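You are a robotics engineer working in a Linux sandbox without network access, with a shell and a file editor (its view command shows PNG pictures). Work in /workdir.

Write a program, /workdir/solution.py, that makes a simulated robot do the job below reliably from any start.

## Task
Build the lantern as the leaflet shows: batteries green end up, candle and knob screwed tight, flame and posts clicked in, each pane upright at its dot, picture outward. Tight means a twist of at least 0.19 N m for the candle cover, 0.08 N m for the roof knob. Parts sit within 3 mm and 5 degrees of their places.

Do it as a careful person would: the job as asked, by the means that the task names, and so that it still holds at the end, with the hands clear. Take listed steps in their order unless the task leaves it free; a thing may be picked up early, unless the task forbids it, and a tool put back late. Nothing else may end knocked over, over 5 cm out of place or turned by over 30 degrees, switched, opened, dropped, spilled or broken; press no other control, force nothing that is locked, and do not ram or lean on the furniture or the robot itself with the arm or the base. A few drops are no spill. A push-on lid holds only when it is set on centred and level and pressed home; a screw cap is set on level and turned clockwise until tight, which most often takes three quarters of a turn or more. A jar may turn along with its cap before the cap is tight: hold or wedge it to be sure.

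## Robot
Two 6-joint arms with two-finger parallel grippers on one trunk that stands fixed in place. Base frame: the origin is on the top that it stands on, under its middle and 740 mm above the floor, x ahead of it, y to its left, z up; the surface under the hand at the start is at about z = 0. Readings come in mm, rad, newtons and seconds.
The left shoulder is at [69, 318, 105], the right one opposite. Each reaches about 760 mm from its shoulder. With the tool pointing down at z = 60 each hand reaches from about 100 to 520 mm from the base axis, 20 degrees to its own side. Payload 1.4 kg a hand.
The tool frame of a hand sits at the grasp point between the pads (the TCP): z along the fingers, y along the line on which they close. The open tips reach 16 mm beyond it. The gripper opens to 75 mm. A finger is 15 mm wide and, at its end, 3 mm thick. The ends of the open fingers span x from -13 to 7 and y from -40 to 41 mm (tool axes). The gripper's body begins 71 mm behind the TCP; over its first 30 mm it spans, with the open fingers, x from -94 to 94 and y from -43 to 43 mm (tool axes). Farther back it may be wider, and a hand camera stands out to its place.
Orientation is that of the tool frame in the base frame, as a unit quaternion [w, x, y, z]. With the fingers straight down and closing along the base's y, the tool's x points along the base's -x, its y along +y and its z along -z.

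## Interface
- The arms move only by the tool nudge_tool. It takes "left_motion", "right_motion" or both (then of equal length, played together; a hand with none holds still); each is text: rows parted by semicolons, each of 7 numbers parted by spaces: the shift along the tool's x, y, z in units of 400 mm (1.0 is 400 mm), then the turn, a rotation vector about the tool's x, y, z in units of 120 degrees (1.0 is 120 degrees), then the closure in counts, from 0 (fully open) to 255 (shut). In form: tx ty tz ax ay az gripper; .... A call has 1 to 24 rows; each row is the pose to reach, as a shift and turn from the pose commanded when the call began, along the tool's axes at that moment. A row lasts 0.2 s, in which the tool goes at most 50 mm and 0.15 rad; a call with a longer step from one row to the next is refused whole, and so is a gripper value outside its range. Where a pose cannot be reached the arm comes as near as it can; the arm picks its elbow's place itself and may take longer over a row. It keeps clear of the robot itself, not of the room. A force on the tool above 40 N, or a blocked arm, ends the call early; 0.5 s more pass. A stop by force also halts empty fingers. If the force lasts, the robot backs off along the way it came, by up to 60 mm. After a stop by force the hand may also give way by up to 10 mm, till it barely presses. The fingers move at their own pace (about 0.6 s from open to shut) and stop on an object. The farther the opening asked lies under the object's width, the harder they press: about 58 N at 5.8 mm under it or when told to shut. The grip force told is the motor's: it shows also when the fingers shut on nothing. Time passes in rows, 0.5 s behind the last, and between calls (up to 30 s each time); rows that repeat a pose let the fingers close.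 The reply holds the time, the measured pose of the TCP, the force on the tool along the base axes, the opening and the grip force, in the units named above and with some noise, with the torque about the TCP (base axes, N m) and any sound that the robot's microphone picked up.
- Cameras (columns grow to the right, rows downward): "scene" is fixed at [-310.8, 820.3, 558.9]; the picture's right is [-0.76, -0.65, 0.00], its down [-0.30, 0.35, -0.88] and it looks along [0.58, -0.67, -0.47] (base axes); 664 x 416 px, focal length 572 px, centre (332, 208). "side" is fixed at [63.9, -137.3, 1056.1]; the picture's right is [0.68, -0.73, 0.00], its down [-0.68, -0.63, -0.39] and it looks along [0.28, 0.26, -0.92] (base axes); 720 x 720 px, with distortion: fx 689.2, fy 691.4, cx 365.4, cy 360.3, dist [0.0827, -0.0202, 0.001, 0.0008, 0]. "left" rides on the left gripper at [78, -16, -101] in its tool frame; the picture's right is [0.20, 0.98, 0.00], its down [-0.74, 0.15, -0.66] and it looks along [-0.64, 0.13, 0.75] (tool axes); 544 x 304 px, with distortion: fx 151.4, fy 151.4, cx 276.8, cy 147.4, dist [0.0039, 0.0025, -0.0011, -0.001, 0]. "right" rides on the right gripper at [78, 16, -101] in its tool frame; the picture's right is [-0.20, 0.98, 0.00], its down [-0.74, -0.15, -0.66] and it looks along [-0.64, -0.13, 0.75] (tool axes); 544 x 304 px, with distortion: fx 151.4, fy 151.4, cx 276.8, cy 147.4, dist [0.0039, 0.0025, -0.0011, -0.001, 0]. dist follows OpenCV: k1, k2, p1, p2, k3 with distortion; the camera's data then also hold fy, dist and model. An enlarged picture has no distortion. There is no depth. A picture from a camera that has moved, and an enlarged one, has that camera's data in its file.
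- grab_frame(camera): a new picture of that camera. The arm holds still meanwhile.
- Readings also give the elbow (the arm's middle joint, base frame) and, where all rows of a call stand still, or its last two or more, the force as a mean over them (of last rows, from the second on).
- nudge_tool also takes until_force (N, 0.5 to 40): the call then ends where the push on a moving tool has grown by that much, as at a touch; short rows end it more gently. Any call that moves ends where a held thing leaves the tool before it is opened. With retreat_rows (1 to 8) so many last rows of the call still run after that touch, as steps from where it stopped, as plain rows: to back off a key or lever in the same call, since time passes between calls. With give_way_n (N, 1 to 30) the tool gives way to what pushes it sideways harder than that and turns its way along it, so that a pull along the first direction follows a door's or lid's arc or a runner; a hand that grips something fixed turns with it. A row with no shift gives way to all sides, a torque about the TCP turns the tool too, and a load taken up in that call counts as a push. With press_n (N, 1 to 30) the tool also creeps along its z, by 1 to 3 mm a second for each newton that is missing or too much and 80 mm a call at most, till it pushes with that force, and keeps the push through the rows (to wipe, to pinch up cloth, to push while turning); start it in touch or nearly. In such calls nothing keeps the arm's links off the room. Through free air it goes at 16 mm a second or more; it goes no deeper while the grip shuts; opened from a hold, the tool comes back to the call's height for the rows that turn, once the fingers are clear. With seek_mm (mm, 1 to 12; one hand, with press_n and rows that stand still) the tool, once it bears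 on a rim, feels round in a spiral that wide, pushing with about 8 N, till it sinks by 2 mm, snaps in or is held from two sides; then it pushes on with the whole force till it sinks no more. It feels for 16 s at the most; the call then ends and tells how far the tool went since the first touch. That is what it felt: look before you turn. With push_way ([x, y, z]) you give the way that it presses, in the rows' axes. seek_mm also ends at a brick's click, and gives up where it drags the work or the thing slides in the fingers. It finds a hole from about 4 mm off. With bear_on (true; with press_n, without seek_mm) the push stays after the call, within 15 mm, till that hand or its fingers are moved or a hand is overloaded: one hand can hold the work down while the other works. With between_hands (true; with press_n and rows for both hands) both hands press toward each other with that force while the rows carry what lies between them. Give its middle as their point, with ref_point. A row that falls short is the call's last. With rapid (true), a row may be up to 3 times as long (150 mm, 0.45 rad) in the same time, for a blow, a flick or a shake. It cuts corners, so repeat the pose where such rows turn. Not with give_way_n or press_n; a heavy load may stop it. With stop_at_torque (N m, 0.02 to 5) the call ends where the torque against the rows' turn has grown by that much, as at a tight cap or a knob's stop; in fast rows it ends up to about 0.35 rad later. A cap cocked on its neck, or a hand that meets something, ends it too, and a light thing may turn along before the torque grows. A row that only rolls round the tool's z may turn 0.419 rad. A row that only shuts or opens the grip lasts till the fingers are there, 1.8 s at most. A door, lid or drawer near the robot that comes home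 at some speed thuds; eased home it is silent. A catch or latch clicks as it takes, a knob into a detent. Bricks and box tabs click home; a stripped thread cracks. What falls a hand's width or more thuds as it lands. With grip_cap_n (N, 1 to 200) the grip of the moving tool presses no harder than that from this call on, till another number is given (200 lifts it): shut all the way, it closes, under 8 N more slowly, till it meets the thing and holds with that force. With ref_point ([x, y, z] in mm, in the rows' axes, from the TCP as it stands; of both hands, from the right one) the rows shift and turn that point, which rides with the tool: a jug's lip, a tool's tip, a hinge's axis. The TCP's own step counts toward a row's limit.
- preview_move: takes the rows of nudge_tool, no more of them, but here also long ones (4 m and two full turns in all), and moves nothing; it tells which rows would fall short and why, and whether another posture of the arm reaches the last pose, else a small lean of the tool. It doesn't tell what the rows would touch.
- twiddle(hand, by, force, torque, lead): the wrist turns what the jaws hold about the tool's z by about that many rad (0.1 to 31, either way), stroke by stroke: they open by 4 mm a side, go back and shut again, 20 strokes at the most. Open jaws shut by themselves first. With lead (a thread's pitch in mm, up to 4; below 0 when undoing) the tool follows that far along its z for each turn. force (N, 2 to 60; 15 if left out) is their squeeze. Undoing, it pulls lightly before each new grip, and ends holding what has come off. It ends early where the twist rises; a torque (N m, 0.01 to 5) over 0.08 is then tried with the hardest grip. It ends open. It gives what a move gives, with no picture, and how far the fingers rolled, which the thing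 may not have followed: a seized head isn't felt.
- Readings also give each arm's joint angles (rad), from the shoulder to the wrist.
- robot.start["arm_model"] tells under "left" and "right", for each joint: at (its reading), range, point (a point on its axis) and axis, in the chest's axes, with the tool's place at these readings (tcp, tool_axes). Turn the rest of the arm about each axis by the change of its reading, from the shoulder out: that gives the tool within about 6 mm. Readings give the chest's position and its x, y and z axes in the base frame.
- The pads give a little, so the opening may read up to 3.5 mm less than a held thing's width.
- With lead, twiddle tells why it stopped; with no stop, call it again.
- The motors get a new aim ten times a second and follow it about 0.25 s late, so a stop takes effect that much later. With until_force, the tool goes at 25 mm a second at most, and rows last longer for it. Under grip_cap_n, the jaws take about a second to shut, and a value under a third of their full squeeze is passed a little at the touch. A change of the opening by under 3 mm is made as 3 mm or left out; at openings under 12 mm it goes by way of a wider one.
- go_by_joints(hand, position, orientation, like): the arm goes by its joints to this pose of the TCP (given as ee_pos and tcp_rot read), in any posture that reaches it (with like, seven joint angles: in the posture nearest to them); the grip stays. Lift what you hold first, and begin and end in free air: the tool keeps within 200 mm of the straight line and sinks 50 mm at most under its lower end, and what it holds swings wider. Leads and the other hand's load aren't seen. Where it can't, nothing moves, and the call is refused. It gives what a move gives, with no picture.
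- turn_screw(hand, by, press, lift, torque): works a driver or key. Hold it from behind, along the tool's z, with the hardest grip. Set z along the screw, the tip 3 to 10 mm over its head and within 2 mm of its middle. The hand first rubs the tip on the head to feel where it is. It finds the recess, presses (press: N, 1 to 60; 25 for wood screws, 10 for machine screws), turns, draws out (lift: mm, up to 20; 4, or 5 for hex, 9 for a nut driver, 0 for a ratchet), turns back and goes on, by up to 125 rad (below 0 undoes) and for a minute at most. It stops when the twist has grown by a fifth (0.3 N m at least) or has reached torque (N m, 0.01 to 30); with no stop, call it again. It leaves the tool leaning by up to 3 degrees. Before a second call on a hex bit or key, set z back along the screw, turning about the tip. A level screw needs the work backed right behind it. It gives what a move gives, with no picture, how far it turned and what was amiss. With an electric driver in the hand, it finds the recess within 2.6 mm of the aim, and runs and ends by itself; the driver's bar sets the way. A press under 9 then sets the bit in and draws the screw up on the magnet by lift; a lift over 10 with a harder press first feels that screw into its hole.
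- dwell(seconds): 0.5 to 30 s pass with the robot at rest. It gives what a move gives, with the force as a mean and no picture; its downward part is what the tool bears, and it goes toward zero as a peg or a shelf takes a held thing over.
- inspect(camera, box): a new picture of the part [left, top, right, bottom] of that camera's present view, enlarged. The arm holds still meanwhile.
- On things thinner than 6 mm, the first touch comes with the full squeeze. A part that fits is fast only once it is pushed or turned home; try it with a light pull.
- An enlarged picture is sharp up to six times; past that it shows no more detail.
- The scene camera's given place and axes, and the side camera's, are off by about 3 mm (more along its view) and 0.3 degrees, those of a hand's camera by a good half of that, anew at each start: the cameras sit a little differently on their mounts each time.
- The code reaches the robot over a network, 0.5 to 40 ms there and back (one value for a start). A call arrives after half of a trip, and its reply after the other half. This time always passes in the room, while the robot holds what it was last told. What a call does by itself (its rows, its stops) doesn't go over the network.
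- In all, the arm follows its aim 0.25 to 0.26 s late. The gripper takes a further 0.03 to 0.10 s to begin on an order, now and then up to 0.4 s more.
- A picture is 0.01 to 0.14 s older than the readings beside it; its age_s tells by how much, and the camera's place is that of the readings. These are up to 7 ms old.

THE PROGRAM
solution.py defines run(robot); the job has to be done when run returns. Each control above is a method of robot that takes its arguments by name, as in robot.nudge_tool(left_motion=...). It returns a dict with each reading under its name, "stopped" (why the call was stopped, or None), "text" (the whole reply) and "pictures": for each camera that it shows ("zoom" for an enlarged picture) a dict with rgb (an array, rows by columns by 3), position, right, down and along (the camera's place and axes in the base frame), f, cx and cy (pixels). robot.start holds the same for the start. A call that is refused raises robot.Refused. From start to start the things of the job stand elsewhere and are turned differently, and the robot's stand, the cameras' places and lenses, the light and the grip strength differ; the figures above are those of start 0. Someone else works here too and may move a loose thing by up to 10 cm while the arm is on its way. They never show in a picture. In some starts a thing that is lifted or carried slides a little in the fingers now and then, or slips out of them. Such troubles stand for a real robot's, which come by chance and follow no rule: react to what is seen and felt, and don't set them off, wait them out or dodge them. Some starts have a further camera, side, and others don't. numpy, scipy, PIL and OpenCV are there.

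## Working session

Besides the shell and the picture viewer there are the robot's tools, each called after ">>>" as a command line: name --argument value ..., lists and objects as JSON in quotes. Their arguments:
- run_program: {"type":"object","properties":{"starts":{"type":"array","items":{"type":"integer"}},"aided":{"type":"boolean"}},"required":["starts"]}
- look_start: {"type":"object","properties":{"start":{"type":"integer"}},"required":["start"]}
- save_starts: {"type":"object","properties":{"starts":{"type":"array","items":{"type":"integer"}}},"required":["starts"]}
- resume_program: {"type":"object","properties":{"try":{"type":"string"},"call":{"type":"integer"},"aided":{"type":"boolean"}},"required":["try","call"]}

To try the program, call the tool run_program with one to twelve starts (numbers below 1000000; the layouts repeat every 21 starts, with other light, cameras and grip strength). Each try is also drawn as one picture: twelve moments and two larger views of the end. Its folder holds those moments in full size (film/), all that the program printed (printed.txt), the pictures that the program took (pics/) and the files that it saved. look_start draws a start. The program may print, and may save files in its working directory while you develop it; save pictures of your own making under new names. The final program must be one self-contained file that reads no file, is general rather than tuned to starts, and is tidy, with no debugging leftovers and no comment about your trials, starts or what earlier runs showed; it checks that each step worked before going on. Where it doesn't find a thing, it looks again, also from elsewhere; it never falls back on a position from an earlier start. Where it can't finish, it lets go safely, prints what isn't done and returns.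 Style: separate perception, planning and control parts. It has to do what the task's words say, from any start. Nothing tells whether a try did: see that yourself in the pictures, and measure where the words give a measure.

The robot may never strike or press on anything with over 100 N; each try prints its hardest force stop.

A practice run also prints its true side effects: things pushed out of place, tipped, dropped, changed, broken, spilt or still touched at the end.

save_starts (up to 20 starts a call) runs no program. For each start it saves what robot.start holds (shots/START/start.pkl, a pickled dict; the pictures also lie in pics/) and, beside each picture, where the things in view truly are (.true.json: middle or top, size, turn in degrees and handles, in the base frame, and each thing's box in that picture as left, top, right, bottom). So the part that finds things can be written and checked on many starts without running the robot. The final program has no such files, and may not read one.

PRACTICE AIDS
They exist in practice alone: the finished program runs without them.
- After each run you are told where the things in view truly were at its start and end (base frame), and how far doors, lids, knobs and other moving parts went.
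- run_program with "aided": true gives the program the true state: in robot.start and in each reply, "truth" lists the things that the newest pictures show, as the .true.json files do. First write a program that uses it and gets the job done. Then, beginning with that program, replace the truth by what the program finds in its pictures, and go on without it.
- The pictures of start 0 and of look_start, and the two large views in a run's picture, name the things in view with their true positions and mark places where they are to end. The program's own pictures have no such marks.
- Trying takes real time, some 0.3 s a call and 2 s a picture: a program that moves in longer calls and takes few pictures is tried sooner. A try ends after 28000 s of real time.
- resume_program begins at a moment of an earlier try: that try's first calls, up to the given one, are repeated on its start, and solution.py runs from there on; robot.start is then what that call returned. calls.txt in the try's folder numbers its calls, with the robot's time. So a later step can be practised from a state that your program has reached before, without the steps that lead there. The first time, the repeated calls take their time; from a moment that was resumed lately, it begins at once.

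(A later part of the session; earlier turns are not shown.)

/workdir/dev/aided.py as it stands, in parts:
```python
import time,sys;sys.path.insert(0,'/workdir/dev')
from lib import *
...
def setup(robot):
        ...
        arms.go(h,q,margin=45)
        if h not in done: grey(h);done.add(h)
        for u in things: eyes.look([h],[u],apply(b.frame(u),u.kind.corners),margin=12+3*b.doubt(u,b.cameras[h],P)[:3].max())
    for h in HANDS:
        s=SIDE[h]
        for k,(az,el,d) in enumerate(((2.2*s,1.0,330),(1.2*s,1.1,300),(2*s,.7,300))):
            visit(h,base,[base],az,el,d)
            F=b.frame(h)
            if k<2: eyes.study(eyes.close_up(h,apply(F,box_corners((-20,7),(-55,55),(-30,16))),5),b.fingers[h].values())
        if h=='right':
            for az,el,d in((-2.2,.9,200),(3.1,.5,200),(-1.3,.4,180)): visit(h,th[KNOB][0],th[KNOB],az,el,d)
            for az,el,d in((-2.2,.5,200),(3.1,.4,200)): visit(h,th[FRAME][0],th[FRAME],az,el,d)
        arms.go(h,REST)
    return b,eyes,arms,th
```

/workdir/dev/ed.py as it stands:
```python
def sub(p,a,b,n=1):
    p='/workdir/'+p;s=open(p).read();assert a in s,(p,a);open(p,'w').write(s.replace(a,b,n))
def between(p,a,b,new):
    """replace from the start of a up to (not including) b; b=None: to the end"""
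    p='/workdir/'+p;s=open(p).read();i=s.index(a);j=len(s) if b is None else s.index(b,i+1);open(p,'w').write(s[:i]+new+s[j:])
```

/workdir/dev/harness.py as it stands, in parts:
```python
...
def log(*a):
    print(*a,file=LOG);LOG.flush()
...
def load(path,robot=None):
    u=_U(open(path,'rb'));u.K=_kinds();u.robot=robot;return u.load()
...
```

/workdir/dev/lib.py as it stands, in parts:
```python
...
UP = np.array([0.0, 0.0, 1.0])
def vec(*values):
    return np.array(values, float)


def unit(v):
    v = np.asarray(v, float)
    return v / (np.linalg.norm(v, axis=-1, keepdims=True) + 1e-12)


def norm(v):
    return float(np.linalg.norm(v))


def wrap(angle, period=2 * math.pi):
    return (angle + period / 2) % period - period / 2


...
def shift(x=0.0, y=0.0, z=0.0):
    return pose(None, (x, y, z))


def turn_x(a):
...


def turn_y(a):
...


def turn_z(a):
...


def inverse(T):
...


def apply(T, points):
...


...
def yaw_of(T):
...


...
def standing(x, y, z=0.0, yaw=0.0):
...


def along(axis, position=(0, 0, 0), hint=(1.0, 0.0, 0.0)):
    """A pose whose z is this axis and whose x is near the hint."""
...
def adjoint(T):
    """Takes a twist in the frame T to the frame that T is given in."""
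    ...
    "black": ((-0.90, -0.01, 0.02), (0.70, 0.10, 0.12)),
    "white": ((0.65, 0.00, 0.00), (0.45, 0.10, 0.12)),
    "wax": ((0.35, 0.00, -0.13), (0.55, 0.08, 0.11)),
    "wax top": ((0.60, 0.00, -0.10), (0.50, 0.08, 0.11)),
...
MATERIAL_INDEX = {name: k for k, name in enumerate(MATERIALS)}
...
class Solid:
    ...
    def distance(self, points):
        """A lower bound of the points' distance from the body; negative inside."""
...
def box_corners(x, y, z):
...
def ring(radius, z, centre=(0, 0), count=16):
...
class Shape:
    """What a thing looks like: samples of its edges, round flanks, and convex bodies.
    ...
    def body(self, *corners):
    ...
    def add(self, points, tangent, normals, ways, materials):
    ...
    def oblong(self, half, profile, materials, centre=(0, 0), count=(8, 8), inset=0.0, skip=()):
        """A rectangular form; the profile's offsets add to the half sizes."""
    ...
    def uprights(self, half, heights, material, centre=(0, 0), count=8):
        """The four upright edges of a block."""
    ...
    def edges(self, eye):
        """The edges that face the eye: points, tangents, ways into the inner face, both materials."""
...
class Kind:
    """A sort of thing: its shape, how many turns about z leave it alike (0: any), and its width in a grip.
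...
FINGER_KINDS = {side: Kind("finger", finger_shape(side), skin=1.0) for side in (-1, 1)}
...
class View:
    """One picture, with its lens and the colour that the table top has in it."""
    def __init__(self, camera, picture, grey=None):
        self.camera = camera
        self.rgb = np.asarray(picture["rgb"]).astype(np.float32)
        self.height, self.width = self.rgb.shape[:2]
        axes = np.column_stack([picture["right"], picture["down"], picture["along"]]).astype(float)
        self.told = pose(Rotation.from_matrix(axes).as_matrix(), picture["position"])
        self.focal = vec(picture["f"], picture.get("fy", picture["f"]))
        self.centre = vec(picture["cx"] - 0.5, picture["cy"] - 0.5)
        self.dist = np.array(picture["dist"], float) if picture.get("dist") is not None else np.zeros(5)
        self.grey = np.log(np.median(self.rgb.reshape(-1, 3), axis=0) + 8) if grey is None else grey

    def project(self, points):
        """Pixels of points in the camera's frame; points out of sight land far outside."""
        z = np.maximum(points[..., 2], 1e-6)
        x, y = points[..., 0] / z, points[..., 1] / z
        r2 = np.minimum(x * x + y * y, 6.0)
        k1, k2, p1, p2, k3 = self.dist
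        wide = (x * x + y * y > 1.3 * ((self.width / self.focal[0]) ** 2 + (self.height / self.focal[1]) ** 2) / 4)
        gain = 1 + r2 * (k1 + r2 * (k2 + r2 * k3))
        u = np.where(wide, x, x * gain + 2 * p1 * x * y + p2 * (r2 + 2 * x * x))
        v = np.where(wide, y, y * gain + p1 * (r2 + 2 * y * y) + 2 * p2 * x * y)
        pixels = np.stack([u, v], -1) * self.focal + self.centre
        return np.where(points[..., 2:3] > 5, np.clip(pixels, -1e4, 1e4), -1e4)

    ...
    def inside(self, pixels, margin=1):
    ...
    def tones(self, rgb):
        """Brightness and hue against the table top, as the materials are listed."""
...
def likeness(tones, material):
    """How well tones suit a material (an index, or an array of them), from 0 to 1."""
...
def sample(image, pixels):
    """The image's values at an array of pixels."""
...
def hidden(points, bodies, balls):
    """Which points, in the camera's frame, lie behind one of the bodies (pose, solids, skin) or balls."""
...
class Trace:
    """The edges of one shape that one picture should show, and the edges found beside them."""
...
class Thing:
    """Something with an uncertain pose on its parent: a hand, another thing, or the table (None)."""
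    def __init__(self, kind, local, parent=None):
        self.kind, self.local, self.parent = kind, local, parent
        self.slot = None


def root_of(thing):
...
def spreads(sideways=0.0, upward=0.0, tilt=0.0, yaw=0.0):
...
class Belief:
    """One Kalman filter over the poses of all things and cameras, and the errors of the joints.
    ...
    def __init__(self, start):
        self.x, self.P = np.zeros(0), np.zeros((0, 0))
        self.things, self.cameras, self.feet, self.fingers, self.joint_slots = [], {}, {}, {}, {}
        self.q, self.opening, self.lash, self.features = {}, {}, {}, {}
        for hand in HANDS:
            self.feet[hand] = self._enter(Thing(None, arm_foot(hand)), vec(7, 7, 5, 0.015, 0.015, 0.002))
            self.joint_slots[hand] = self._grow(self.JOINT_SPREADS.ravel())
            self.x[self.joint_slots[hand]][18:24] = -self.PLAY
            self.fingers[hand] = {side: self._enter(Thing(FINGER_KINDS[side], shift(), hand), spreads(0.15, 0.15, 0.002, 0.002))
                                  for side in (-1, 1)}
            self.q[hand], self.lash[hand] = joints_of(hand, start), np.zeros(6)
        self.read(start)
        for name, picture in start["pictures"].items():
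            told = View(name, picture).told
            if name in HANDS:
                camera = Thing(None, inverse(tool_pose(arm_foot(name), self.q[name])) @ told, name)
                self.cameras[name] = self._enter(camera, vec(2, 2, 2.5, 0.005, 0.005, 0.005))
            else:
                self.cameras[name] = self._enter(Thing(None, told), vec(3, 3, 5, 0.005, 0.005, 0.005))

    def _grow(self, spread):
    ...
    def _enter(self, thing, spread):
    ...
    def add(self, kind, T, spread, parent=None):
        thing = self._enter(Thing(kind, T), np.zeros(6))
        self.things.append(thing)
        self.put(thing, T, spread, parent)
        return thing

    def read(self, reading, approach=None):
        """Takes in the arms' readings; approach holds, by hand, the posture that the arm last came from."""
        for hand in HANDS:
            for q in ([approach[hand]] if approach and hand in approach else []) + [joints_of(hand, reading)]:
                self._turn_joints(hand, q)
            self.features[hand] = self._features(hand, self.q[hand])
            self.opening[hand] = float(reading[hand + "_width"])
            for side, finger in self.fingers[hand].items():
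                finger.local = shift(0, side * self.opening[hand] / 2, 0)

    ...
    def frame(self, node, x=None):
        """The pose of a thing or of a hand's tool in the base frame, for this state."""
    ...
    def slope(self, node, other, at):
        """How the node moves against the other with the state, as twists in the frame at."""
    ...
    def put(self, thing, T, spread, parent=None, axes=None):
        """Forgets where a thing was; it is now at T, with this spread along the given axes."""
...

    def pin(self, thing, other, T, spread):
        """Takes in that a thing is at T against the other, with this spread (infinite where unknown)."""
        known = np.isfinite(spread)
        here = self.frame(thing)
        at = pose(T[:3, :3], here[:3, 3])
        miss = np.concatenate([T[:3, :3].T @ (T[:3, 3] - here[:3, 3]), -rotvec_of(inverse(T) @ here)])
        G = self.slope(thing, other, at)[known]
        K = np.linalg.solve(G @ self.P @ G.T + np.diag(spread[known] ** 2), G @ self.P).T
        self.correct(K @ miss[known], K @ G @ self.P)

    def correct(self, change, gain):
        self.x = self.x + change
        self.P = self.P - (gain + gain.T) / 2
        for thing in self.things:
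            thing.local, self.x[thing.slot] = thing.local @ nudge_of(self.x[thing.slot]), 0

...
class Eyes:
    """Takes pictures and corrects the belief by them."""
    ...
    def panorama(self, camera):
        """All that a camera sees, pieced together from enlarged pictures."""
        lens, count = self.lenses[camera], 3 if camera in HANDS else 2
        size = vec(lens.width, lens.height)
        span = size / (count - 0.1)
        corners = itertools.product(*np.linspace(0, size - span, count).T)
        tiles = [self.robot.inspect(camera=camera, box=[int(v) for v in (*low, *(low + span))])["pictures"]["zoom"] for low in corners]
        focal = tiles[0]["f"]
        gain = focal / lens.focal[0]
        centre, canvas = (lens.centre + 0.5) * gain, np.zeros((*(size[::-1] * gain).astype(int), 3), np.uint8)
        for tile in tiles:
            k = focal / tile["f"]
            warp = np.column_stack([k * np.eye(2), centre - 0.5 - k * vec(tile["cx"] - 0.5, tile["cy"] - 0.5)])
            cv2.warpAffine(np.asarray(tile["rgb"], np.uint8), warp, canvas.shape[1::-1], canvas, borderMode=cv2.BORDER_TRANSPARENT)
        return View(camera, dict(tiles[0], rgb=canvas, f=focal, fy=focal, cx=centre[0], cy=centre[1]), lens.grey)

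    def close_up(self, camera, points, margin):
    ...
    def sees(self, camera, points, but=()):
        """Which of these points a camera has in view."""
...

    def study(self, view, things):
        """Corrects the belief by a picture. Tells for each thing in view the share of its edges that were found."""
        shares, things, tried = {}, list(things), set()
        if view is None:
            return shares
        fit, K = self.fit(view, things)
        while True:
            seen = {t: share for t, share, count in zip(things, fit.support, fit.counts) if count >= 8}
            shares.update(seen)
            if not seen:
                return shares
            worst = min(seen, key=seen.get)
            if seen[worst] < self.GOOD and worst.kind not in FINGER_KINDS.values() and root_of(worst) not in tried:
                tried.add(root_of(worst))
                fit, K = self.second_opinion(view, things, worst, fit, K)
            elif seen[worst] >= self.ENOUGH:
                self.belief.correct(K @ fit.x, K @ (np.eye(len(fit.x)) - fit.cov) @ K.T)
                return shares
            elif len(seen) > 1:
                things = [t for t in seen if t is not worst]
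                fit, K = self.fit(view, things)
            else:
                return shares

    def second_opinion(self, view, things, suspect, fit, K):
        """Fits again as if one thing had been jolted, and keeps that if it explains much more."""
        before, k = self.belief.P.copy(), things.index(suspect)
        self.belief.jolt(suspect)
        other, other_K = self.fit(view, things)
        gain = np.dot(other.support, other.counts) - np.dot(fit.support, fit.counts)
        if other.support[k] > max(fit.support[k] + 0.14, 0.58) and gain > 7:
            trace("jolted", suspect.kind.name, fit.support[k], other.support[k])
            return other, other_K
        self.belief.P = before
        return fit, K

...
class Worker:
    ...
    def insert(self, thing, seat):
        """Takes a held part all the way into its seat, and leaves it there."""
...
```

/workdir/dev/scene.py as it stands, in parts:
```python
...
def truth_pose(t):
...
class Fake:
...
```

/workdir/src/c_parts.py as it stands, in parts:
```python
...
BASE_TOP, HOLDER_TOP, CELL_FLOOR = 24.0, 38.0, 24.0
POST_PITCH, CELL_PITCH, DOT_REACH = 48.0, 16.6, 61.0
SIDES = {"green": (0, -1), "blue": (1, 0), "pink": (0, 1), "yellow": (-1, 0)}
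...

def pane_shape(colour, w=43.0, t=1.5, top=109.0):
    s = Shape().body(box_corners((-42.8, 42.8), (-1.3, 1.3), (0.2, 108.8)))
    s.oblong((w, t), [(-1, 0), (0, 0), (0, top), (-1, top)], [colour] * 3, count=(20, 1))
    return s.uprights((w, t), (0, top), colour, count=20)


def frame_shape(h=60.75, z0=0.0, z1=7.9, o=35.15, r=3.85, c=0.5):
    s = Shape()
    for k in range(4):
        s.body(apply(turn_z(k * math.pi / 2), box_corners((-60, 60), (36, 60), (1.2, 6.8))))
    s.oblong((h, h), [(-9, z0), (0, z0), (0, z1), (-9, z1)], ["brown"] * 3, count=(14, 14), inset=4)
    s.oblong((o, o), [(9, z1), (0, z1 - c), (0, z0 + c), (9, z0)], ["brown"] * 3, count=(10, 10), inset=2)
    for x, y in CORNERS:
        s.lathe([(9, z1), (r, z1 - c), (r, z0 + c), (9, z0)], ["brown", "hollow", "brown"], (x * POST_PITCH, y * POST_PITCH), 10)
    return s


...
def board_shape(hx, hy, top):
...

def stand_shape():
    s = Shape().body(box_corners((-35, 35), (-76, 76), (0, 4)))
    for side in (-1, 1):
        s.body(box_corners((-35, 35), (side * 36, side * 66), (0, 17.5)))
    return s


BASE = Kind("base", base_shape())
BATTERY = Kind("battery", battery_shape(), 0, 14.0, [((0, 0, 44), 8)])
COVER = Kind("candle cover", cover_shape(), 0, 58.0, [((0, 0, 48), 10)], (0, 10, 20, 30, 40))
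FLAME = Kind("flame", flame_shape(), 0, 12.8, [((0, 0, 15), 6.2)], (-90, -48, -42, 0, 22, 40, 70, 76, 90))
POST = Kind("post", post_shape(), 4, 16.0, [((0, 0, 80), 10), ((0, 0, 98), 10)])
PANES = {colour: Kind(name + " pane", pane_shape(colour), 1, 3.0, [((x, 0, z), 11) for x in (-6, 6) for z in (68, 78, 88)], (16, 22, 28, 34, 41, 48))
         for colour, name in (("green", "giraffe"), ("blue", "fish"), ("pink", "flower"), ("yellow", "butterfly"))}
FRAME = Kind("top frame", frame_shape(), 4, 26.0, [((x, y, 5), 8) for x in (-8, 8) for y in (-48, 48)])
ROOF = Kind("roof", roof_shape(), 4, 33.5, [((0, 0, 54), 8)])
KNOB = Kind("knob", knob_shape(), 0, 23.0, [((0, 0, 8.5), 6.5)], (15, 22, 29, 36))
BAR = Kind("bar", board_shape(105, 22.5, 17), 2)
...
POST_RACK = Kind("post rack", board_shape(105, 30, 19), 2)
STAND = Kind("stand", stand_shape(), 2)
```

View /workdir/view/a.jpg

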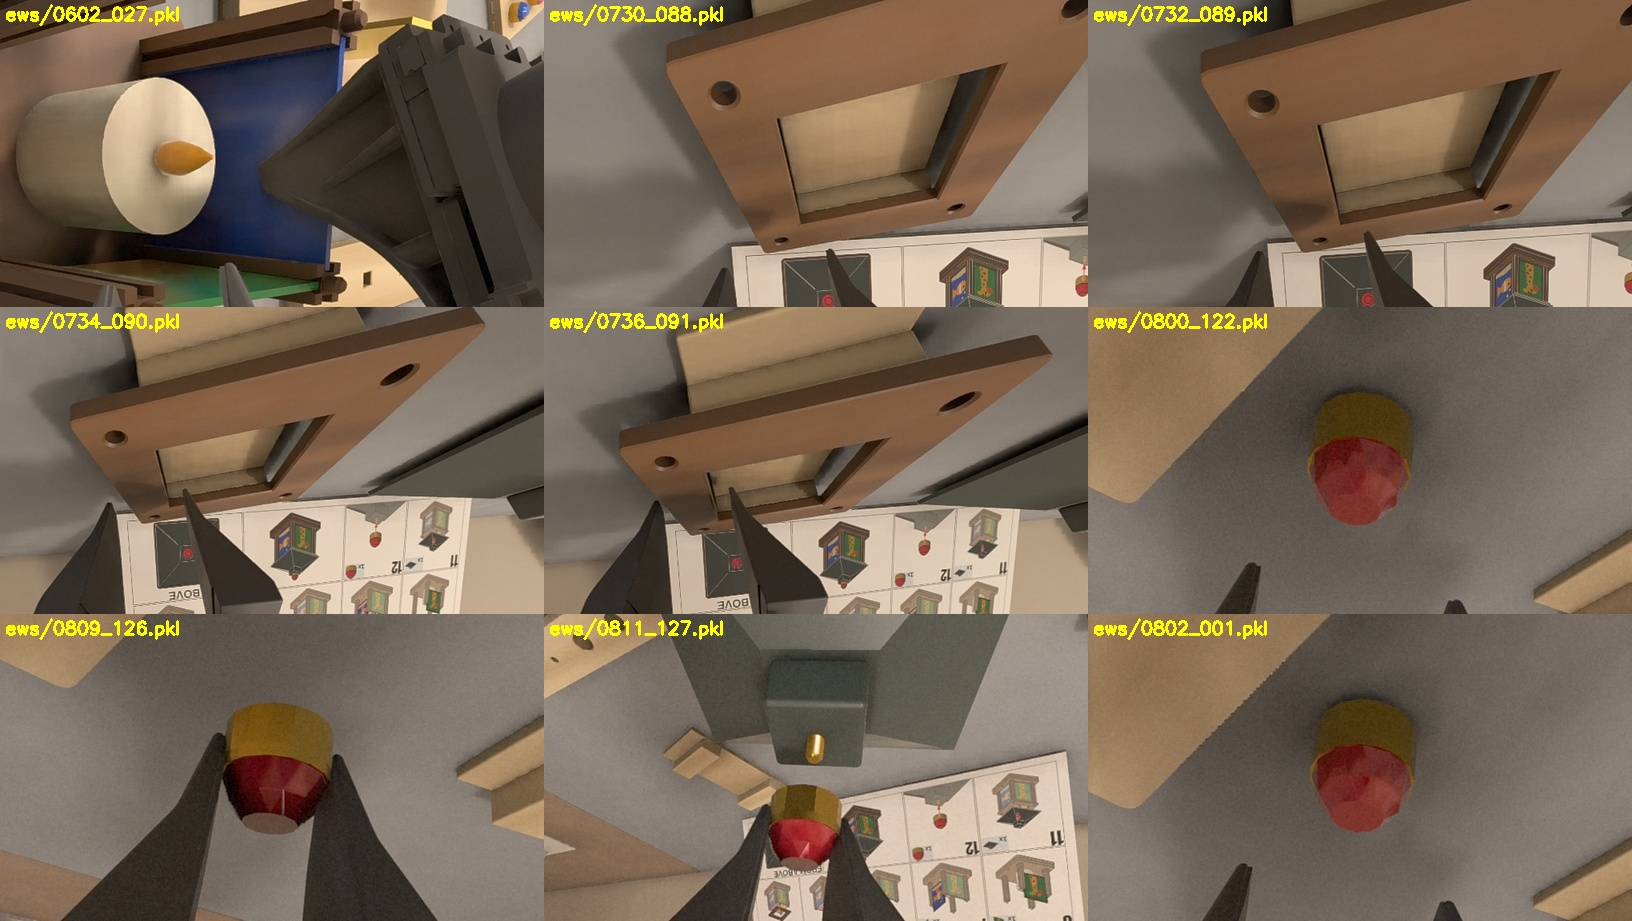

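```bash
cd /workdir && cat > /tmp/e1.py <<'EOF'
import sys;sys.path.insert(0,'/workdir/dev')
from ed import *
p='src/c_parts.py'
between(p,'def pane_shape','def frame_shape','''def sheet_shape(material, w=43.1, t=1.45, top=109.0):
    s = Shape().body(box_corners((0.3 - w, w - 0.3), (0.15 - t, t - 0.15), (0.2, top - 0.2)))
    s.oblong((w, t), [(-1, 0), (0, 0), (0, top), (-1, top)], [material] * 3, count=(20, 1))
    return s.uprights((w, t), (0, top), material, count=20)


''')
sub(p,'pane_shape(colour), 1','sheet_shape(colour), 1')
between(p,'def stand_shape','BASE = ','''def stand_shape(hx=35.0, hy=76.0, z0=4.0, near=38.0, far=58.0):
    s = board_shape(hx, hy, z0)
    for side in (-1, 1):
        middle, half = (0, side * (near + far) / 2), (hx, (far - near) / 2)
        s.body(box_corners((0.5 - hx, hx - 0.5), (side * near, side * far), (0, 17.5))).uprights(half, (z0, 18), "wood", middle, 3)
    return s


''')
sub(p,'STAND = Kind("stand", stand_shape(), 2)\n','STAND = Kind("stand", stand_shape(), 2)\nLEAFLET = Kind("leaflet", sheet_shape("paper", 210, 1, 298))\n')
sub('src/b_shape.py','    "white": ((0.65, 0.00, 0.00), (0.45, 0.10, 0.12)),\n','    "paper": ((0.62, -0.02, 0.02), (0.35, 0.09, 0.09)),\n')
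p='src/f_belief.py'
sub(p,'''        thing = self._enter(Thing(kind, T), np.zeros(6))
''','''        thing = Thing(kind, T)
        thing.slot = self.spare.pop() if self.spare else self._grow(np.zeros(6))
''')
sub(p,'''    def read(self''','''    def drop(self, thing):
        self.things.remove(thing)
        self.spare.append(thing.slot)

    def read(self''')
sub(p,'''        self.q, self.opening, self.lash, self.features = {}, {}, {}, {}
''','''        self.q, self.opening, self.lash, self.features, self.spare = {}, {}, {}, {}, []
''')
between(p,'    def pin(self','    def correct(self','''    def turn(self, thing, angle):
        """Counts a thing's own axes as turned about its z."""
        A = adjoint(turn_z(-angle))
        thing.local = thing.local @ turn_z(angle)
        self.P[thing.slot] = A @ self.P[thing.slot]
        self.P[:, thing.slot] = self.P[:, thing.slot] @ A.T

    def pin(self, thing, other, axes, spread):
        """Takes in that a thing's pose against the other is right within this spread (infinite where unknown)."""
        known = np.isfinite(spread)
        G = self.slope(thing, other, axes)[known]
        K = np.linalg.solve(G @ self.P @ G.T + np.diag(spread[known] ** 2), G @ self.P).T
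        self.correct(0, K @ G @ self.P)

''')
sub(p,'''        self.slot = None
''','''        self.slot, self.sightings, self.votes = None, [], np.zeros(4)
''')
p='src/g_eyes.py'
sub(p,'''        return View(camera, dict(tiles[0], rgb=canvas, f=focal, fy=focal, cx=centre[0], cy=centre[1]), lens.grey)
''','''        return View(camera, dict(tiles[0], rgb=canvas, f=focal, fy=focal, cx=centre[0], cy=centre[1]), lens.grey).trimmed(0.022)
''')
sub(p,'''    def study(self, view, things):
''','''    def study(self, view, things, jolts=True):
''')
sub(p,'if seen[worst] < self.GOOD and worst.kind not in FINGER_KINDS.values() and root_of(worst) not in tried:','if jolts and seen[worst] < self.GOOD and root_of(worst) not in tried:')
sub('src/e_fit.py','''    def project(self''','''    def trimmed(self, share):
        """Cuts this share off each side."""
        x, y = int(share * self.width), int(share * self.height)
        self.rgb, self.centre = np.ascontiguousarray(self.rgb[y:-y, x:-x]), self.centre - (x, y)
        self.height, self.width = self.rgb.shape[:2]
        return self

    def project(self''')
sub('dev/aided.py','b.fingers[h].values())','b.fingers[h].values(),False)')
EOF
python3 /tmp/e1.py && cat > src/h_find.py <<'EOF'


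# ============================================================================
# Perception: finding things
# ============================================================================

def lying(kind, roll=0.0):
    """A kind on its side, with its middle over the origin."""
    T = turn_y(math.pi / 2) @ turn_z(roll) @ shift(0, 0, -kind.middle[2])
    return shift(0, 0, -apply(T, kind.points)[:, 2].min()) @ T


def on_axis(*heights):
    return np.outer(heights, UP)


class Quarry:
    """How to look for a kind: how many there are, the material that some of its points show, the pitch
    of the search, how it may rest at first and after a fall, and how far it may lean."""

    def __init__(self, count, material, keys, pitch, rests, falls=(), lean=0.002):
        self.count, self.material, self.keys, self.pitch = count, MATERIAL_INDEX[material], keys, pitch
        self.rests, self.falls, self.lean = list(rests), list(falls), lean


QUARRIES = {
    ROOF: Quarry(1, "slate", ring(38, 28, count=6), 6, [shift()]),
    BASE: Quarry(1, "brown", ring(55, BASE_TOP, count=8), 6, [shift()]),
    FRAME: Quarry(1, "brown", ring(55, 8, count=8), 6, [shift(z=18)], [shift()]),
    COVER: Quarry(1, "wax", on_axis(31, 50), 5, [shift()], [lying(COVER)]),
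    **{kind: Quarry(1, colour, on_axis(16, 100, 105), 5, [shift(z=5)], lean=0.05) for colour, kind in PANES.items()},
    POST: Quarry(4, "brown", on_axis(25, 50, 75, 100), 3.5, [shift(z=19)], [lying(POST)], 0.05),
    BATTERY: Quarry(3, "lime", on_axis(44), 2.5, [shift()], [lying(BATTERY), shift(z=5)]),
    FLAME: Quarry(1, "orange", on_axis(17), 2.5, [lying(FLAME), shift(z=5)], [shift(z=17) @ lying(FLAME)], 0.03),
    KNOB: Quarry(1, "red", on_axis(18), 3, [shift(), shift(z=17)], [lying(KNOB)]),
    BAR: Quarry(1, "wood", ring(15, 17, count=4), 7, [shift()]),
    LEAFLET: Quarry(1, "paper", on_axis(*range(40, 280, 20)), 14, [turn_x(-0.425)], lean=0.01),
}


class Colours:
    """For each material, how much each pixel of a picture is like it."""

    def __init__(self, view):
        self.view, self.tones = view, view.tones(cv2.GaussianBlur(view.rgb, (0, 0), 1.0))
        self.maps = {}

    def at(self, material, points):
        """The likeness at points in the camera's frame; NaN out of view."""
        if material not in self.maps:
            self.maps[material] = np.pad(likeness(self.tones, material), 1, constant_values=np.nan)
        view, depth = self.view, np.maximum(points[..., 2], 1e-3)
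        u, v = (np.clip(points[..., k] / depth * view.focal[k] + view.centre[k] + 1.5, 0, size + 1).astype(np.int32)
                for k, size in enumerate((view.width, view.height)))
        return self.maps[material][v, u]


class Finder:
    """Searches undistorted pictures for things, enters them in the belief and keeps count of their sightings."""

    def __init__(self, belief, eyes):
        self.belief, self.eyes = belief, eyes

    def probes(self, parts, T, eye, step):
        """Pairs of points, against T's origin, just inside and outside the outline of parts (kind, pose on T); and the materials."""
        back, rows = shift(*-eye), []
        for kind, local in parts:
            E = kind.shape.edges(apply(inverse(T @ local), eye))
            E = E[E[:, 10] == 0]
            R = (T @ local)[:3, :3]
            rows.append(np.column_stack([apply(T @ local, E[:, :3]), E[:, 3:6] @ R.T, E[:, 6:9] @ R.T, E[:, 9]]))
        E = np.vstack(rows)
        E = E[::1 + len(E) // 110]
        sight = unit(E[:, :3] - eye)
        out = unit(np.cross(E[:, 3:6], sight))
        out *= -np.sign((out * E[:, 6:9]).sum(1))[:, None] * step
        bodies = [(back @ T @ local, kind.shape.solids, -0.35) for kind, local in parts]
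        rim = ~hidden(E[:, :3] + out - eye + 300 * sight, bodies, (np.zeros((0, 3)), np.zeros(0)))
        return E[rim, :3] - out[rim] - T[:3, 3], E[rim, :3] + out[rim] - T[:3, 3], E[rim, 9].astype(int)

    def hunches(self, colours, parts, rest, spots, pitch, span):
        """For each spot on the table: how well the outline of parts fits there at best, and at which yaw."""
        eye = self.eyes.eye(colours.view.camera)
        reach = max(np.linalg.norm(apply(rest @ local, kind.points)[:, :2], axis=1).max() for kind, local in parts)
        yaws = np.linspace(0, span, int(span * reach / pitch / 1.2) + 1, endpoint=False)
        scores = np.zeros((len(spots), len(yaws)))
        cells = np.unique(np.round(unit(spots - eye[:3, 3]) * 4), axis=0, return_inverse=True)[1].ravel()
        for cell in range(cells.max() + 1):
            some = np.flatnonzero(cells == cell)
            middle = spots[some].mean(0)
            origins = apply(inverse(eye), spots[some] + rest[:3, 3] * UP).astype(np.float32)[:, None]
            step = max(0.7 * pitch, 2 * norm(middle - eye[:3, 3]) / colours.view.focal[0])
            for k, yaw in enumerate(yaws):
                T = standing(*middle, yaw) @ shift(*rest[:3, 3] * UP)
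                inner, outer, materials = self.probes([(kind, shift(*-rest[:3, 3] * UP) @ rest @ local) for kind, local in parts],
                                                      T, eye[:3, 3], step)
                for material in np.unique(materials):
                    a, b = (colours.at(material, origins + (side[materials == material] @ eye[:3, :3]).astype(np.float32))
                            for side in (inner, outer))
                    scores[some, k] += np.nan_to_num((a - b) / (a + b + 0.25), nan=0.1).clip(-0.1, 0.55).sum(1) / len(materials) / 0.55
        return scores.max(1), yaws[scores.argmax(1)]

    def candidates(self, colours, kind, spots, rests):
        """The likeliest poses of a kind at these spots, the best first."""
        quarry, back = QUARRIES[kind], inverse(self.eyes.eye(colours.view.camera))
        found = []
        for rest in rests:
            level = abs(rest[2, 2]) > 0.999
            keys = apply(rest, quarry.keys)
            keys = keys if level else keys * UP if kind is LEAFLET else (keys * UP)[:1]
            like = np.nan_to_num(colours.at(quarry.material, apply(back, spots[:, None] + keys)), nan=0.1).mean(1)
            likely = np.argsort(-like)[:min(2500, (like > 0.2).sum())]
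            if len(likely):
                folds = (4 if kind is BASE else 2 if kind in PANES.values() else kind.folds or np.inf) if level else 1
                scores, yaws = self.hunches(colours, [(kind, shift())], rest, spots[likely], quarry.pitch, 2 * math.pi / folds)
                found += [(score, standing(*spot, yaw) @ rest) for score, spot, yaw in zip(scores, spots[likely], yaws) if score > 0.3]
        best = []
        for score, T in sorted(found, key=lambda pair: -pair[0]):
            if all(norm(T[:3, 3] - other[:3, 3]) > max(4 * quarry.pitch, 0.6 * kind.radius) for other in best):
                best.append(T)
                trace("hunch", kind.name, round(score, 2), T[:3, 3])
                if len(best) > quarry.count + 2:
                    break
        return best

    def place(self, thing, T, camera, quarry):
        """Puts a thing where a camera seems to show it, as unsure as that camera's pose is."""
        belief, middle = self.belief, apply(T, thing.kind.middle)
        belief.put(thing, T, spreads(300, 0.15 + 25 * quarry.lean * (quarry.lean > 0.002), quarry.lean, 1), axes=shift(*middle))
        ray = along(middle - self.eyes.eye(camera)[:3, 3], middle)
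        belief.pin(thing, belief.cameras[camera], ray, vec(0.7 * quarry.pitch, 0.7 * quarry.pitch, *[np.inf] * 4))
        reach = np.linalg.norm((apply(T, thing.kind.points) - middle)[:, :2], axis=1).max()
        belief.pin(thing, belief.cameras[camera], shift(*middle), vec(*[np.inf] * 5, min(quarry.pitch / reach, 0.25)))

    def overlaps(self, thing):
        """Whether another thing takes up the same room."""
        T = self.belief.frame(thing)
        points = apply(T, 0.7 * thing.kind.points + 0.3 * thing.kind.middle)
        for other in self.belief.things:
            if other is not thing and root_of(other) is not thing:
                local = apply(inverse(self.belief.frame(other)), points)
                depth = np.min([solid.distance(local) for solid in other.kind.shape.solids], axis=0)
                if (depth < (9 if other.kind is thing.kind else -1)).mean() > 0.3 and (other.kind is thing.kind or self.sure(other)):
                    return True
        return False

    def sight(self, view, thing, least=Eyes.ENOUGH):
        """Fits one thing to a picture and notes how well it showed. Tells the share of its edges found."""
        fit, K = self.eyes.fit(view, [thing])
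        share, count = fit.support[0], fit.counts[0]
        if count < 12:
            return 0.0
        trace("sight", thing.kind.name, round(share, 2), count, round(float(fit.x @ fit.x), 1), self.belief.frame(thing)[:3, 3])
        share *= fit.x @ fit.x < 30
        thing.sightings.append((self.eyes.eye(view.camera)[:3, 3], share, count))
        if share >= least:
            self.eyes.accept(fit, K)
        return share

    def merit(self, thing):
        return sum(np.clip(share - 0.45, -0.15, 0.5) * min(count / 30, 1) for _, share, count in thing.sightings)

    def sure(self, thing):
        """Whether a thing has shown well from different sides."""
        eyes = np.array([eye for eye, share, _ in thing.sightings if share > 0.58]).reshape(-1, 3)
        rays = unit(eyes - apply(self.belief.frame(thing), thing.kind.middle))
        return len(rays) > 1 and (rays @ rays.T).min() < 0.96 and self.merit(thing) > 0.45

    def orient(self, colours, thing):
        """Turns the base by its dots, and a pane by its picture, where the outline cannot tell."""
        camera, T = colours.view.camera, self.belief.frame(thing)
        back = inverse(self.eyes.eye(camera))
        if thing.kind is BASE:
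            dots = apply(T, [(x * DOT_REACH, y * DOT_REACH, BASE_TOP) for x, y in SIDES.values()])
            for k, colour in enumerate(SIDES):
                thing.votes += np.roll(np.nan_to_num(colours.at(MATERIAL_INDEX[colour], apply(back, dots))), -k)
        elif thing.kind in PANES.values():
            side = unit(apply(inverse(back @ T), vec(0, 0, 0)) - thing.kind.middle)[1]
            face = apply(T, box_corners(range(-30, 31, 6), (math.copysign(1.5, side),), range(22, 90, 6)))
            like = colours.at(QUARRIES[thing.kind].material, apply(back, face[self.eyes.sees(camera, face, [thing])]))
            if abs(side) > 0.25 and np.isfinite(like).sum() > 60:
                pictured = np.mean(like[np.isfinite(like)] < 0.25 * np.nanpercentile(like, 90)) > 0.12
                thing.votes[0 if pictured == (side < 0) else 2] += abs(side)
        k = int(thing.votes.argmax())
        self.belief.turn(thing, k * math.pi / 2)
        thing.votes = np.roll(thing.votes, -k)

    def review(self, colours, things):
        """Sights known things, the surest first, and forgets those that prove unreal."""
        for thing in sorted(things, key=lambda t: -min(self.merit(t), 1) * min(t.kind.radius + t.kind.high[2] / 3, 80)):
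            if self.sight(colours.view, thing, 0.5) > 0.5:
                self.orient(colours, thing)
            elif self.merit(thing) < 0.03:
                self.belief.drop(thing)

    def discover(self, colours, kind, outline, falls=False):
        """Enters the things of a kind that a picture shows within an outline (x and y ranges)."""
        quarry = QUARRIES[kind]
        spots = box_corners(*(np.arange(low, high, quarry.pitch) for low, high in outline), (0,))
        for T in self.candidates(colours, kind, spots, quarry.rests + quarry.falls * falls):
            thing = self.belief.add(kind, T, spreads())
            self.place(thing, T, colours.view.camera, quarry)
            if self.overlaps(thing) or self.sight(colours.view, thing, 0.6) < 0.6 or self.overlaps(thing):
                self.belief.drop(thing)
            else:
                self.orient(colours, thing)

    def all_of(self, kind):
        return sorted((t for t in self.belief.things if t.kind is kind), key=lambda t: -self.merit(t))

    def missing(self):
        return [kind for kind, quarry in QUARRIES.items() if sum(self.sure(t) for t in self.all_of(kind)) < quarry.count]

    def take_grey(self, view):
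        """Learns the colour that the table top has for a camera."""
        points = box_corners(range(60, 540, 10), range(-400, 500, 10), (0,))
        pixels = view.project(apply(inverse(self.eyes.eye(view.camera)), points[self.eyes.sees(view.camera, points)]))
        lens = self.eyes.lenses[view.camera]
        lens.table = np.vstack([lens.table, sample(view.rgb, pixels[view.inside(pixels)])])
        if len(lens.table) > 30:
            view.grey = lens.grey = np.log(np.median(lens.table, axis=0) + 8)

    def scan(self, view):
        """Takes in one picture of the survey."""
        self.take_grey(view)
        colours = Colours(view)
        self.review(colours, self.belief.things)
        for kind in self.missing():
            self.discover(colours, kind, LEAFLET_RANGE if kind is LEAFLET else TABLE_RANGE)


TABLE_RANGE = ((20, 600), (-660, 660))
LEAFLET_RANGE = ((470, 690), (-500, 500))
EOF
python3 - <<'EOF'
import sys;sys.path.insert(0,'/workdir/dev')
from ed import *
sub('src/g_eyes.py','''                self.belief.correct(K @ fit.x, K @ (np.eye(len(fit.x)) - fit.cov) @ K.T)
''','''                self.accept(fit, K)
''')
sub('src/g_eyes.py','''    def second_opinion''','''    def accept(self, fit, K):
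        self.belief.correct(K @ fit.x, K @ (np.eye(len(fit.x)) - fit.cov) @ K.T)

    def second_opinion''')
sub('src/e_fit.py','''        self.grey = np.log(''','''        self.table = np.zeros((0, 3))
        self.grey = np.log(''')
EOF
dev/build.sh; cat > dev/tf.py <<'EOF'
"""offline survey test: tf.py [-v] [-n (no side)] starts..."""
import sys,pickle,glob,time
sys.path.insert(0,'/workdir/dev')
from lib import *
import lib,scene
from draw import draw
np.set_printoptions(precision=0,suppress=True,linewidth=200)
V='-v' in sys.argv;NS='-n' in sys.argv;kinds=[a[1:] for a in sys.argv if a[0]=='+']
lib.trace=(lambda *a:print('   ',*a) if not kinds or any(k in a[1] for k in kinds) else 0) if V else (lambda *a:0)
def one(s):
    st,D,T=pickle.load(open(sorted(glob.glob(f'/workdir/runs/*_start{s}/survey.pkl'))[-1],'rb'))
    b=Belief(st);eyes=Eyes(scene.Fake(st),b);f=Finder(b,eyes);t0=time.process_time();done=None
    for k,(c,r,v) in enumerate(D):
        if c=='side' and NS: continue
        v.rgb=cv2.imdecode(v.rgb,1).astype(np.float32);v.trimmed(.022);b.read(r)
        if V: print('view',k,c)
        f.scan(v)
        if done is None and not f.missing(): done=k
        if V:
            im=v.rgb[:,:,::-1].astype(np.uint8).copy()
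            for t in b.things:
                tr=Trace(v,t.kind.shape,inverse(eyes.eye(c))@b.frame(t),[],(np.zeros((0,3)),np.zeros(0)))
                for p in tr.pixels: cv2.circle(im,tuple(p.round().astype(int)),2,(0,255,0) if f.sure(t) else (0,0,255),-1)
            cv2.imwrite(f'/workdir/view/f{k}.jpg',im)
    msg=[];worst=0
    for kind,q in QUARRIES.items():
        L=f.all_of(kind);tr=[scene.truth_pose(t)[1] for t in T if scene.KINDS.get(t['name']) is kind]
        best=L[:q.count]
        if len(best)<q.count or not all(f.sure(t) for t in best): msg.append(f'UNSURE {kind.name} {[round(f.merit(t),2) for t in L]}')
        for t in L[q.count:]:
            if f.merit(t)>.3: msg.append(f'extra {kind.name} {f.merit(t):.2f}/{f.merit(best[-1]):.2f} {b.frame(t)[:3,3]}')
        for t in best:
            F=b.frame(t)
            if not tr:
                if kind is KNOB or V: msg.append(f'{kind.name} {F[:3,3]} {f.merit(t):.1f}')
                continue
            d,R=min(((norm(apply(F,kind.middle)-apply(R,kind.middle)),R) for R in tr),key=lambda p:p[0])
            a=abs(wrap(yaw_of(F)-yaw_of(R),2*math.pi/kind.folds)) if kind.folds else math.acos(np.clip(F[:3,2]@R[:3,2],-1,1))
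            worst=max(worst,d)
            if d>8 or a>.2: msg.append(f'WRONG {kind.name} d{d:.0f} a{a:.2f} m{f.merit(t):.2f} {F[:3,3]}')
    print(s,'L',s%21,'done@',done,f'cpu{time.process_time()-t0:.0f} worst{worst:.1f}','; '.join(msg),flush=True)
    return b,eyes,f
if __name__=='__main__':
    S=[int(a) for a in sys.argv[1:] if a.isdigit()] or [105,1]+list(range(107,126))
    if len(S)>1:
        import multiprocessing as mp
        def go(s): one(s)
        with mp.Pool(2) as p: p.map(go,S,1)
    else: one(S[0])
EOF
cd dev; export OMP_NUM_THREADS=1; python3 tf.py -v 122 > /tmp/o.txt; tail -1 /tmp/o.txt; sed -n '1,/view 1/p' /tmp/o.txt
```

```text
122 L 17 done@ None cpu22 worst13.4 UNSURE base [np.float64(0.18)]; extra butterfly pane 0.70/2.21 [325.  51.   4.]; UNSURE post [np.float64(1.86), np.float64(1.56), np.float64(1.24), np.float64(0.46)]; WRONG post d10 a0.01 m1.56 [477. 219.  16.]; WRONG post d9 a0.03 m1.24 [456. 170.  16.]; WRONG post d13 a0.02 m0.46 [441. 122.  19.]; knob [ 287. -419.   17.] 1.6; extra bar 0.31/1.16 [447. 155.  -0.]; bar [ 291. -413.    0.] 1.2; UNSURE leaflet [np.float64(0.28)]; leaflet [ 586. -193.   -0.] 0.3
view 0 scene
    hunch roof 0.31 [ 230. -552.    0.]
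    sight roof 0.35 98 1.4 [ 230. -552.    0.]
    hunch base 0.53 [ 308. -204.    0.]
    hunch base 0.37 [284. 654.   0.]
    hunch base 0.36 [ 464. -486.    0.]
    hunch base 0.31 [404. 654.   0.]
    sight base 0.75 232 1.7 [ 308. -204.    0.]
    sight base 0.2 224 2.1 [284. 654.   0.]
    sight base 0.19 239 1.4 [ 464. -486.    0.]
    sight base 0.24 224 11.0 [404. 654.   0.]
    hunch top frame 0.44 [ 482. -474.   18.]
    hunch top frame 0.33 [ 320. -174.   18.]
    hunch top frame 0.33 [ 314. -240.   18.]
    sight top frame 0.46 134 0.4 [ 482. -474.   18.]
    sight top frame 0.48 85 0.9 [ 320. -174.   18.]
    sight top frame 0.36 99 2.3 [ 314. -240.   18.]
    hunch candle cover 0.5 [460. 295.   0.]
    hunch candle cover 0.39 [410. 150.   0.]
    hunch candle cover 0.38 [435. 220.   0.]
    hunch candle cover 0.37 [450. 265.   0.]
    sight candle cover 0.26 99 2.4 [460. 295.   0.]
    sight candle cover 0.34 99 1.4 [410. 150.   0.]
    sight candle cover 0.29 99 3.9 [435. 220.   0.]
    sight candle cover 0.21 99 1.7 [450. 265.   0.]
    hunch giraffe pane 0.56 [250.  20.   5.]
    hunch giraffe pane 0.5 [260. -10.   5.]
    hunch giraffe pane 0.49 [275.  55.   5.]
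    hunch giraffe pane 0.45 [ 190. -145.    5.]
    sight giraffe pane 0.66 82 2.2 [250.  20.   5.]
    sight giraffe pane 0.44 57 1.7 [260. -10.   5.]
    sight giraffe pane 0.0 24 0.5 [275.  55.   5.]
    sight giraffe pane 0.29 82 1.0 [ 190. -145.    5.]
    hunch fish pane 0.33 [295. 145.   5.]
    hunch fish pane 0.31 [365.  45.   5.]
    hunch fish pane 0.3 [ 265. -635.    5.]
    sight fish pane 0.77 48 3.0 [295. 145.   5.]
    sight fish pane 0.6 82 0.6 [365.  45.   5.]
    sight fish pane 0.52 82 1.1 [ 265. -635.    5.]
    hunch flower pane 0.71 [210. 160.   5.]
    hunch flower pane 0.54 [220. 135.   5.]
    hunch flower pane 0.48 [200. 195.   5.]
    hunch flower pane 0.45 [215.  60.   5.]
    sight flower pane 0.75 60 3.3 [210. 160.   5.]
    sight flower pane 0.6 82 0.9 [215.  60.   5.]
    hunch butterfly pane 0.63 [330.  65.   5.]
    hunch butterfly pane 0.6 [340. 100.   5.]
    hunch butterfly pane 0.54 [300.  50.   5.]
    hunch butterfly pane 0.51 [360. 275.   5.]
    sight butterfly pane 0.73 82 1.4 [330.  65.   5.]
    sight butterfly pane 0.89 45 1.2 [340. 100.   5.]
    sight butterfly pane 0.51 80 1.3 [300.  50.   5.]
    sight butterfly pane 0.03 32 0.3 [360. 275.   5.]
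    hunch post 0.56 [464. 201.  19.]
    hunch post 0.55 [450. 162.  19.]
    hunch post 0.53 [458. 184.  19.]
    hunch post 0.52 [472. 222.  19.]
    hunch post 0.46 [237. 138.  19.]
    hunch post 0.45 [447. 148.  19.]
    hunch post 0.44 [433. 117.  19.]
    sight post 0.85 75 3.8 [464. 201.  19.]
    sight post 0.82 78 1.4 [450. 162.  19.]
    sight post 0.7 20 0.2 [458. 184.  19.]
    sight post 0.6 47 4.9 [237. 138.  19.]
    sight post 0.72 78 0.8 [433. 117.  19.]
    hunch battery 0.61 [278. 322.   0.]
    hunch battery 0.59 [280. 332.   0.]
    hunch battery 0.57 [275. 312.   0.]
    hunch battery 0.55 [272. 300.   0.]
    hunch battery 0.44 [475. -95.   0.]
    hunch battery 0.39 [ 470. -170.    0.]
    sight battery 0.62 37 0.7 [278. 322.   0.]
    sight battery 0.68 37 0.3 [272. 300.   0.]
    sight battery 0.79 61 0.5 [475. -95.   0.]
    sight battery 0.61 61 0.7 [ 470. -170.    0.]
    hunch flame 0.73 [ 250. -591.    6.]
    hunch flame 0.7 [ 325. -365.    6.]
    hunch flame 0.66 [370. 334.   6.]
    hunch flame 0.65 [355. 274.   6.]
    sight flame 0.69 51 0.2 [ 250. -591.    6.]
    sight flame 0.61 44 1.4 [ 325. -365.    6.]
    hunch knob 0.98 [ 290. -414.   17.]
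    hunch knob 0.97 [ 308. -369.    0.]
    hunch knob 0.76 [ 311. -357.    0.]
    hunch knob 0.66 [ 293. -402.   17.]
    sight knob 0.91 46 0.2 [ 290. -414.   17.]
    sight knob 0.93 14 0.7 [ 311. -357.    0.]
    hunch bar 0.51 [468. 348.   0.]
    hunch bar 0.49 [ 293. -408.    0.]
    hunch bar 0.47 [489. 411.   0.]
    hunch bar 0.44 [454. 642.   0.]
    sight bar 0.53 30 3.9 [468. 348.   0.]
    sight bar 0.82 49 0.5 [ 293. -408.    0.]
    sight bar 0.16 31 0.1 [489. 411.   0.]
    hunch leaflet 0.35 [ 596. -206.    0.]
    hunch leaflet 0.34 [484. 298.   0.]
    hunch leaflet 0.3 [540. 466.   0.]
    sight leaflet 0.65 82 17.8 [ 596. -206.    0.]
    sight leaflet 0.33 42 1.1 [484. 298.   0.]
    sight leaflet 0.37 59 0.5 [540. 466.   0.]
view 1 side
```

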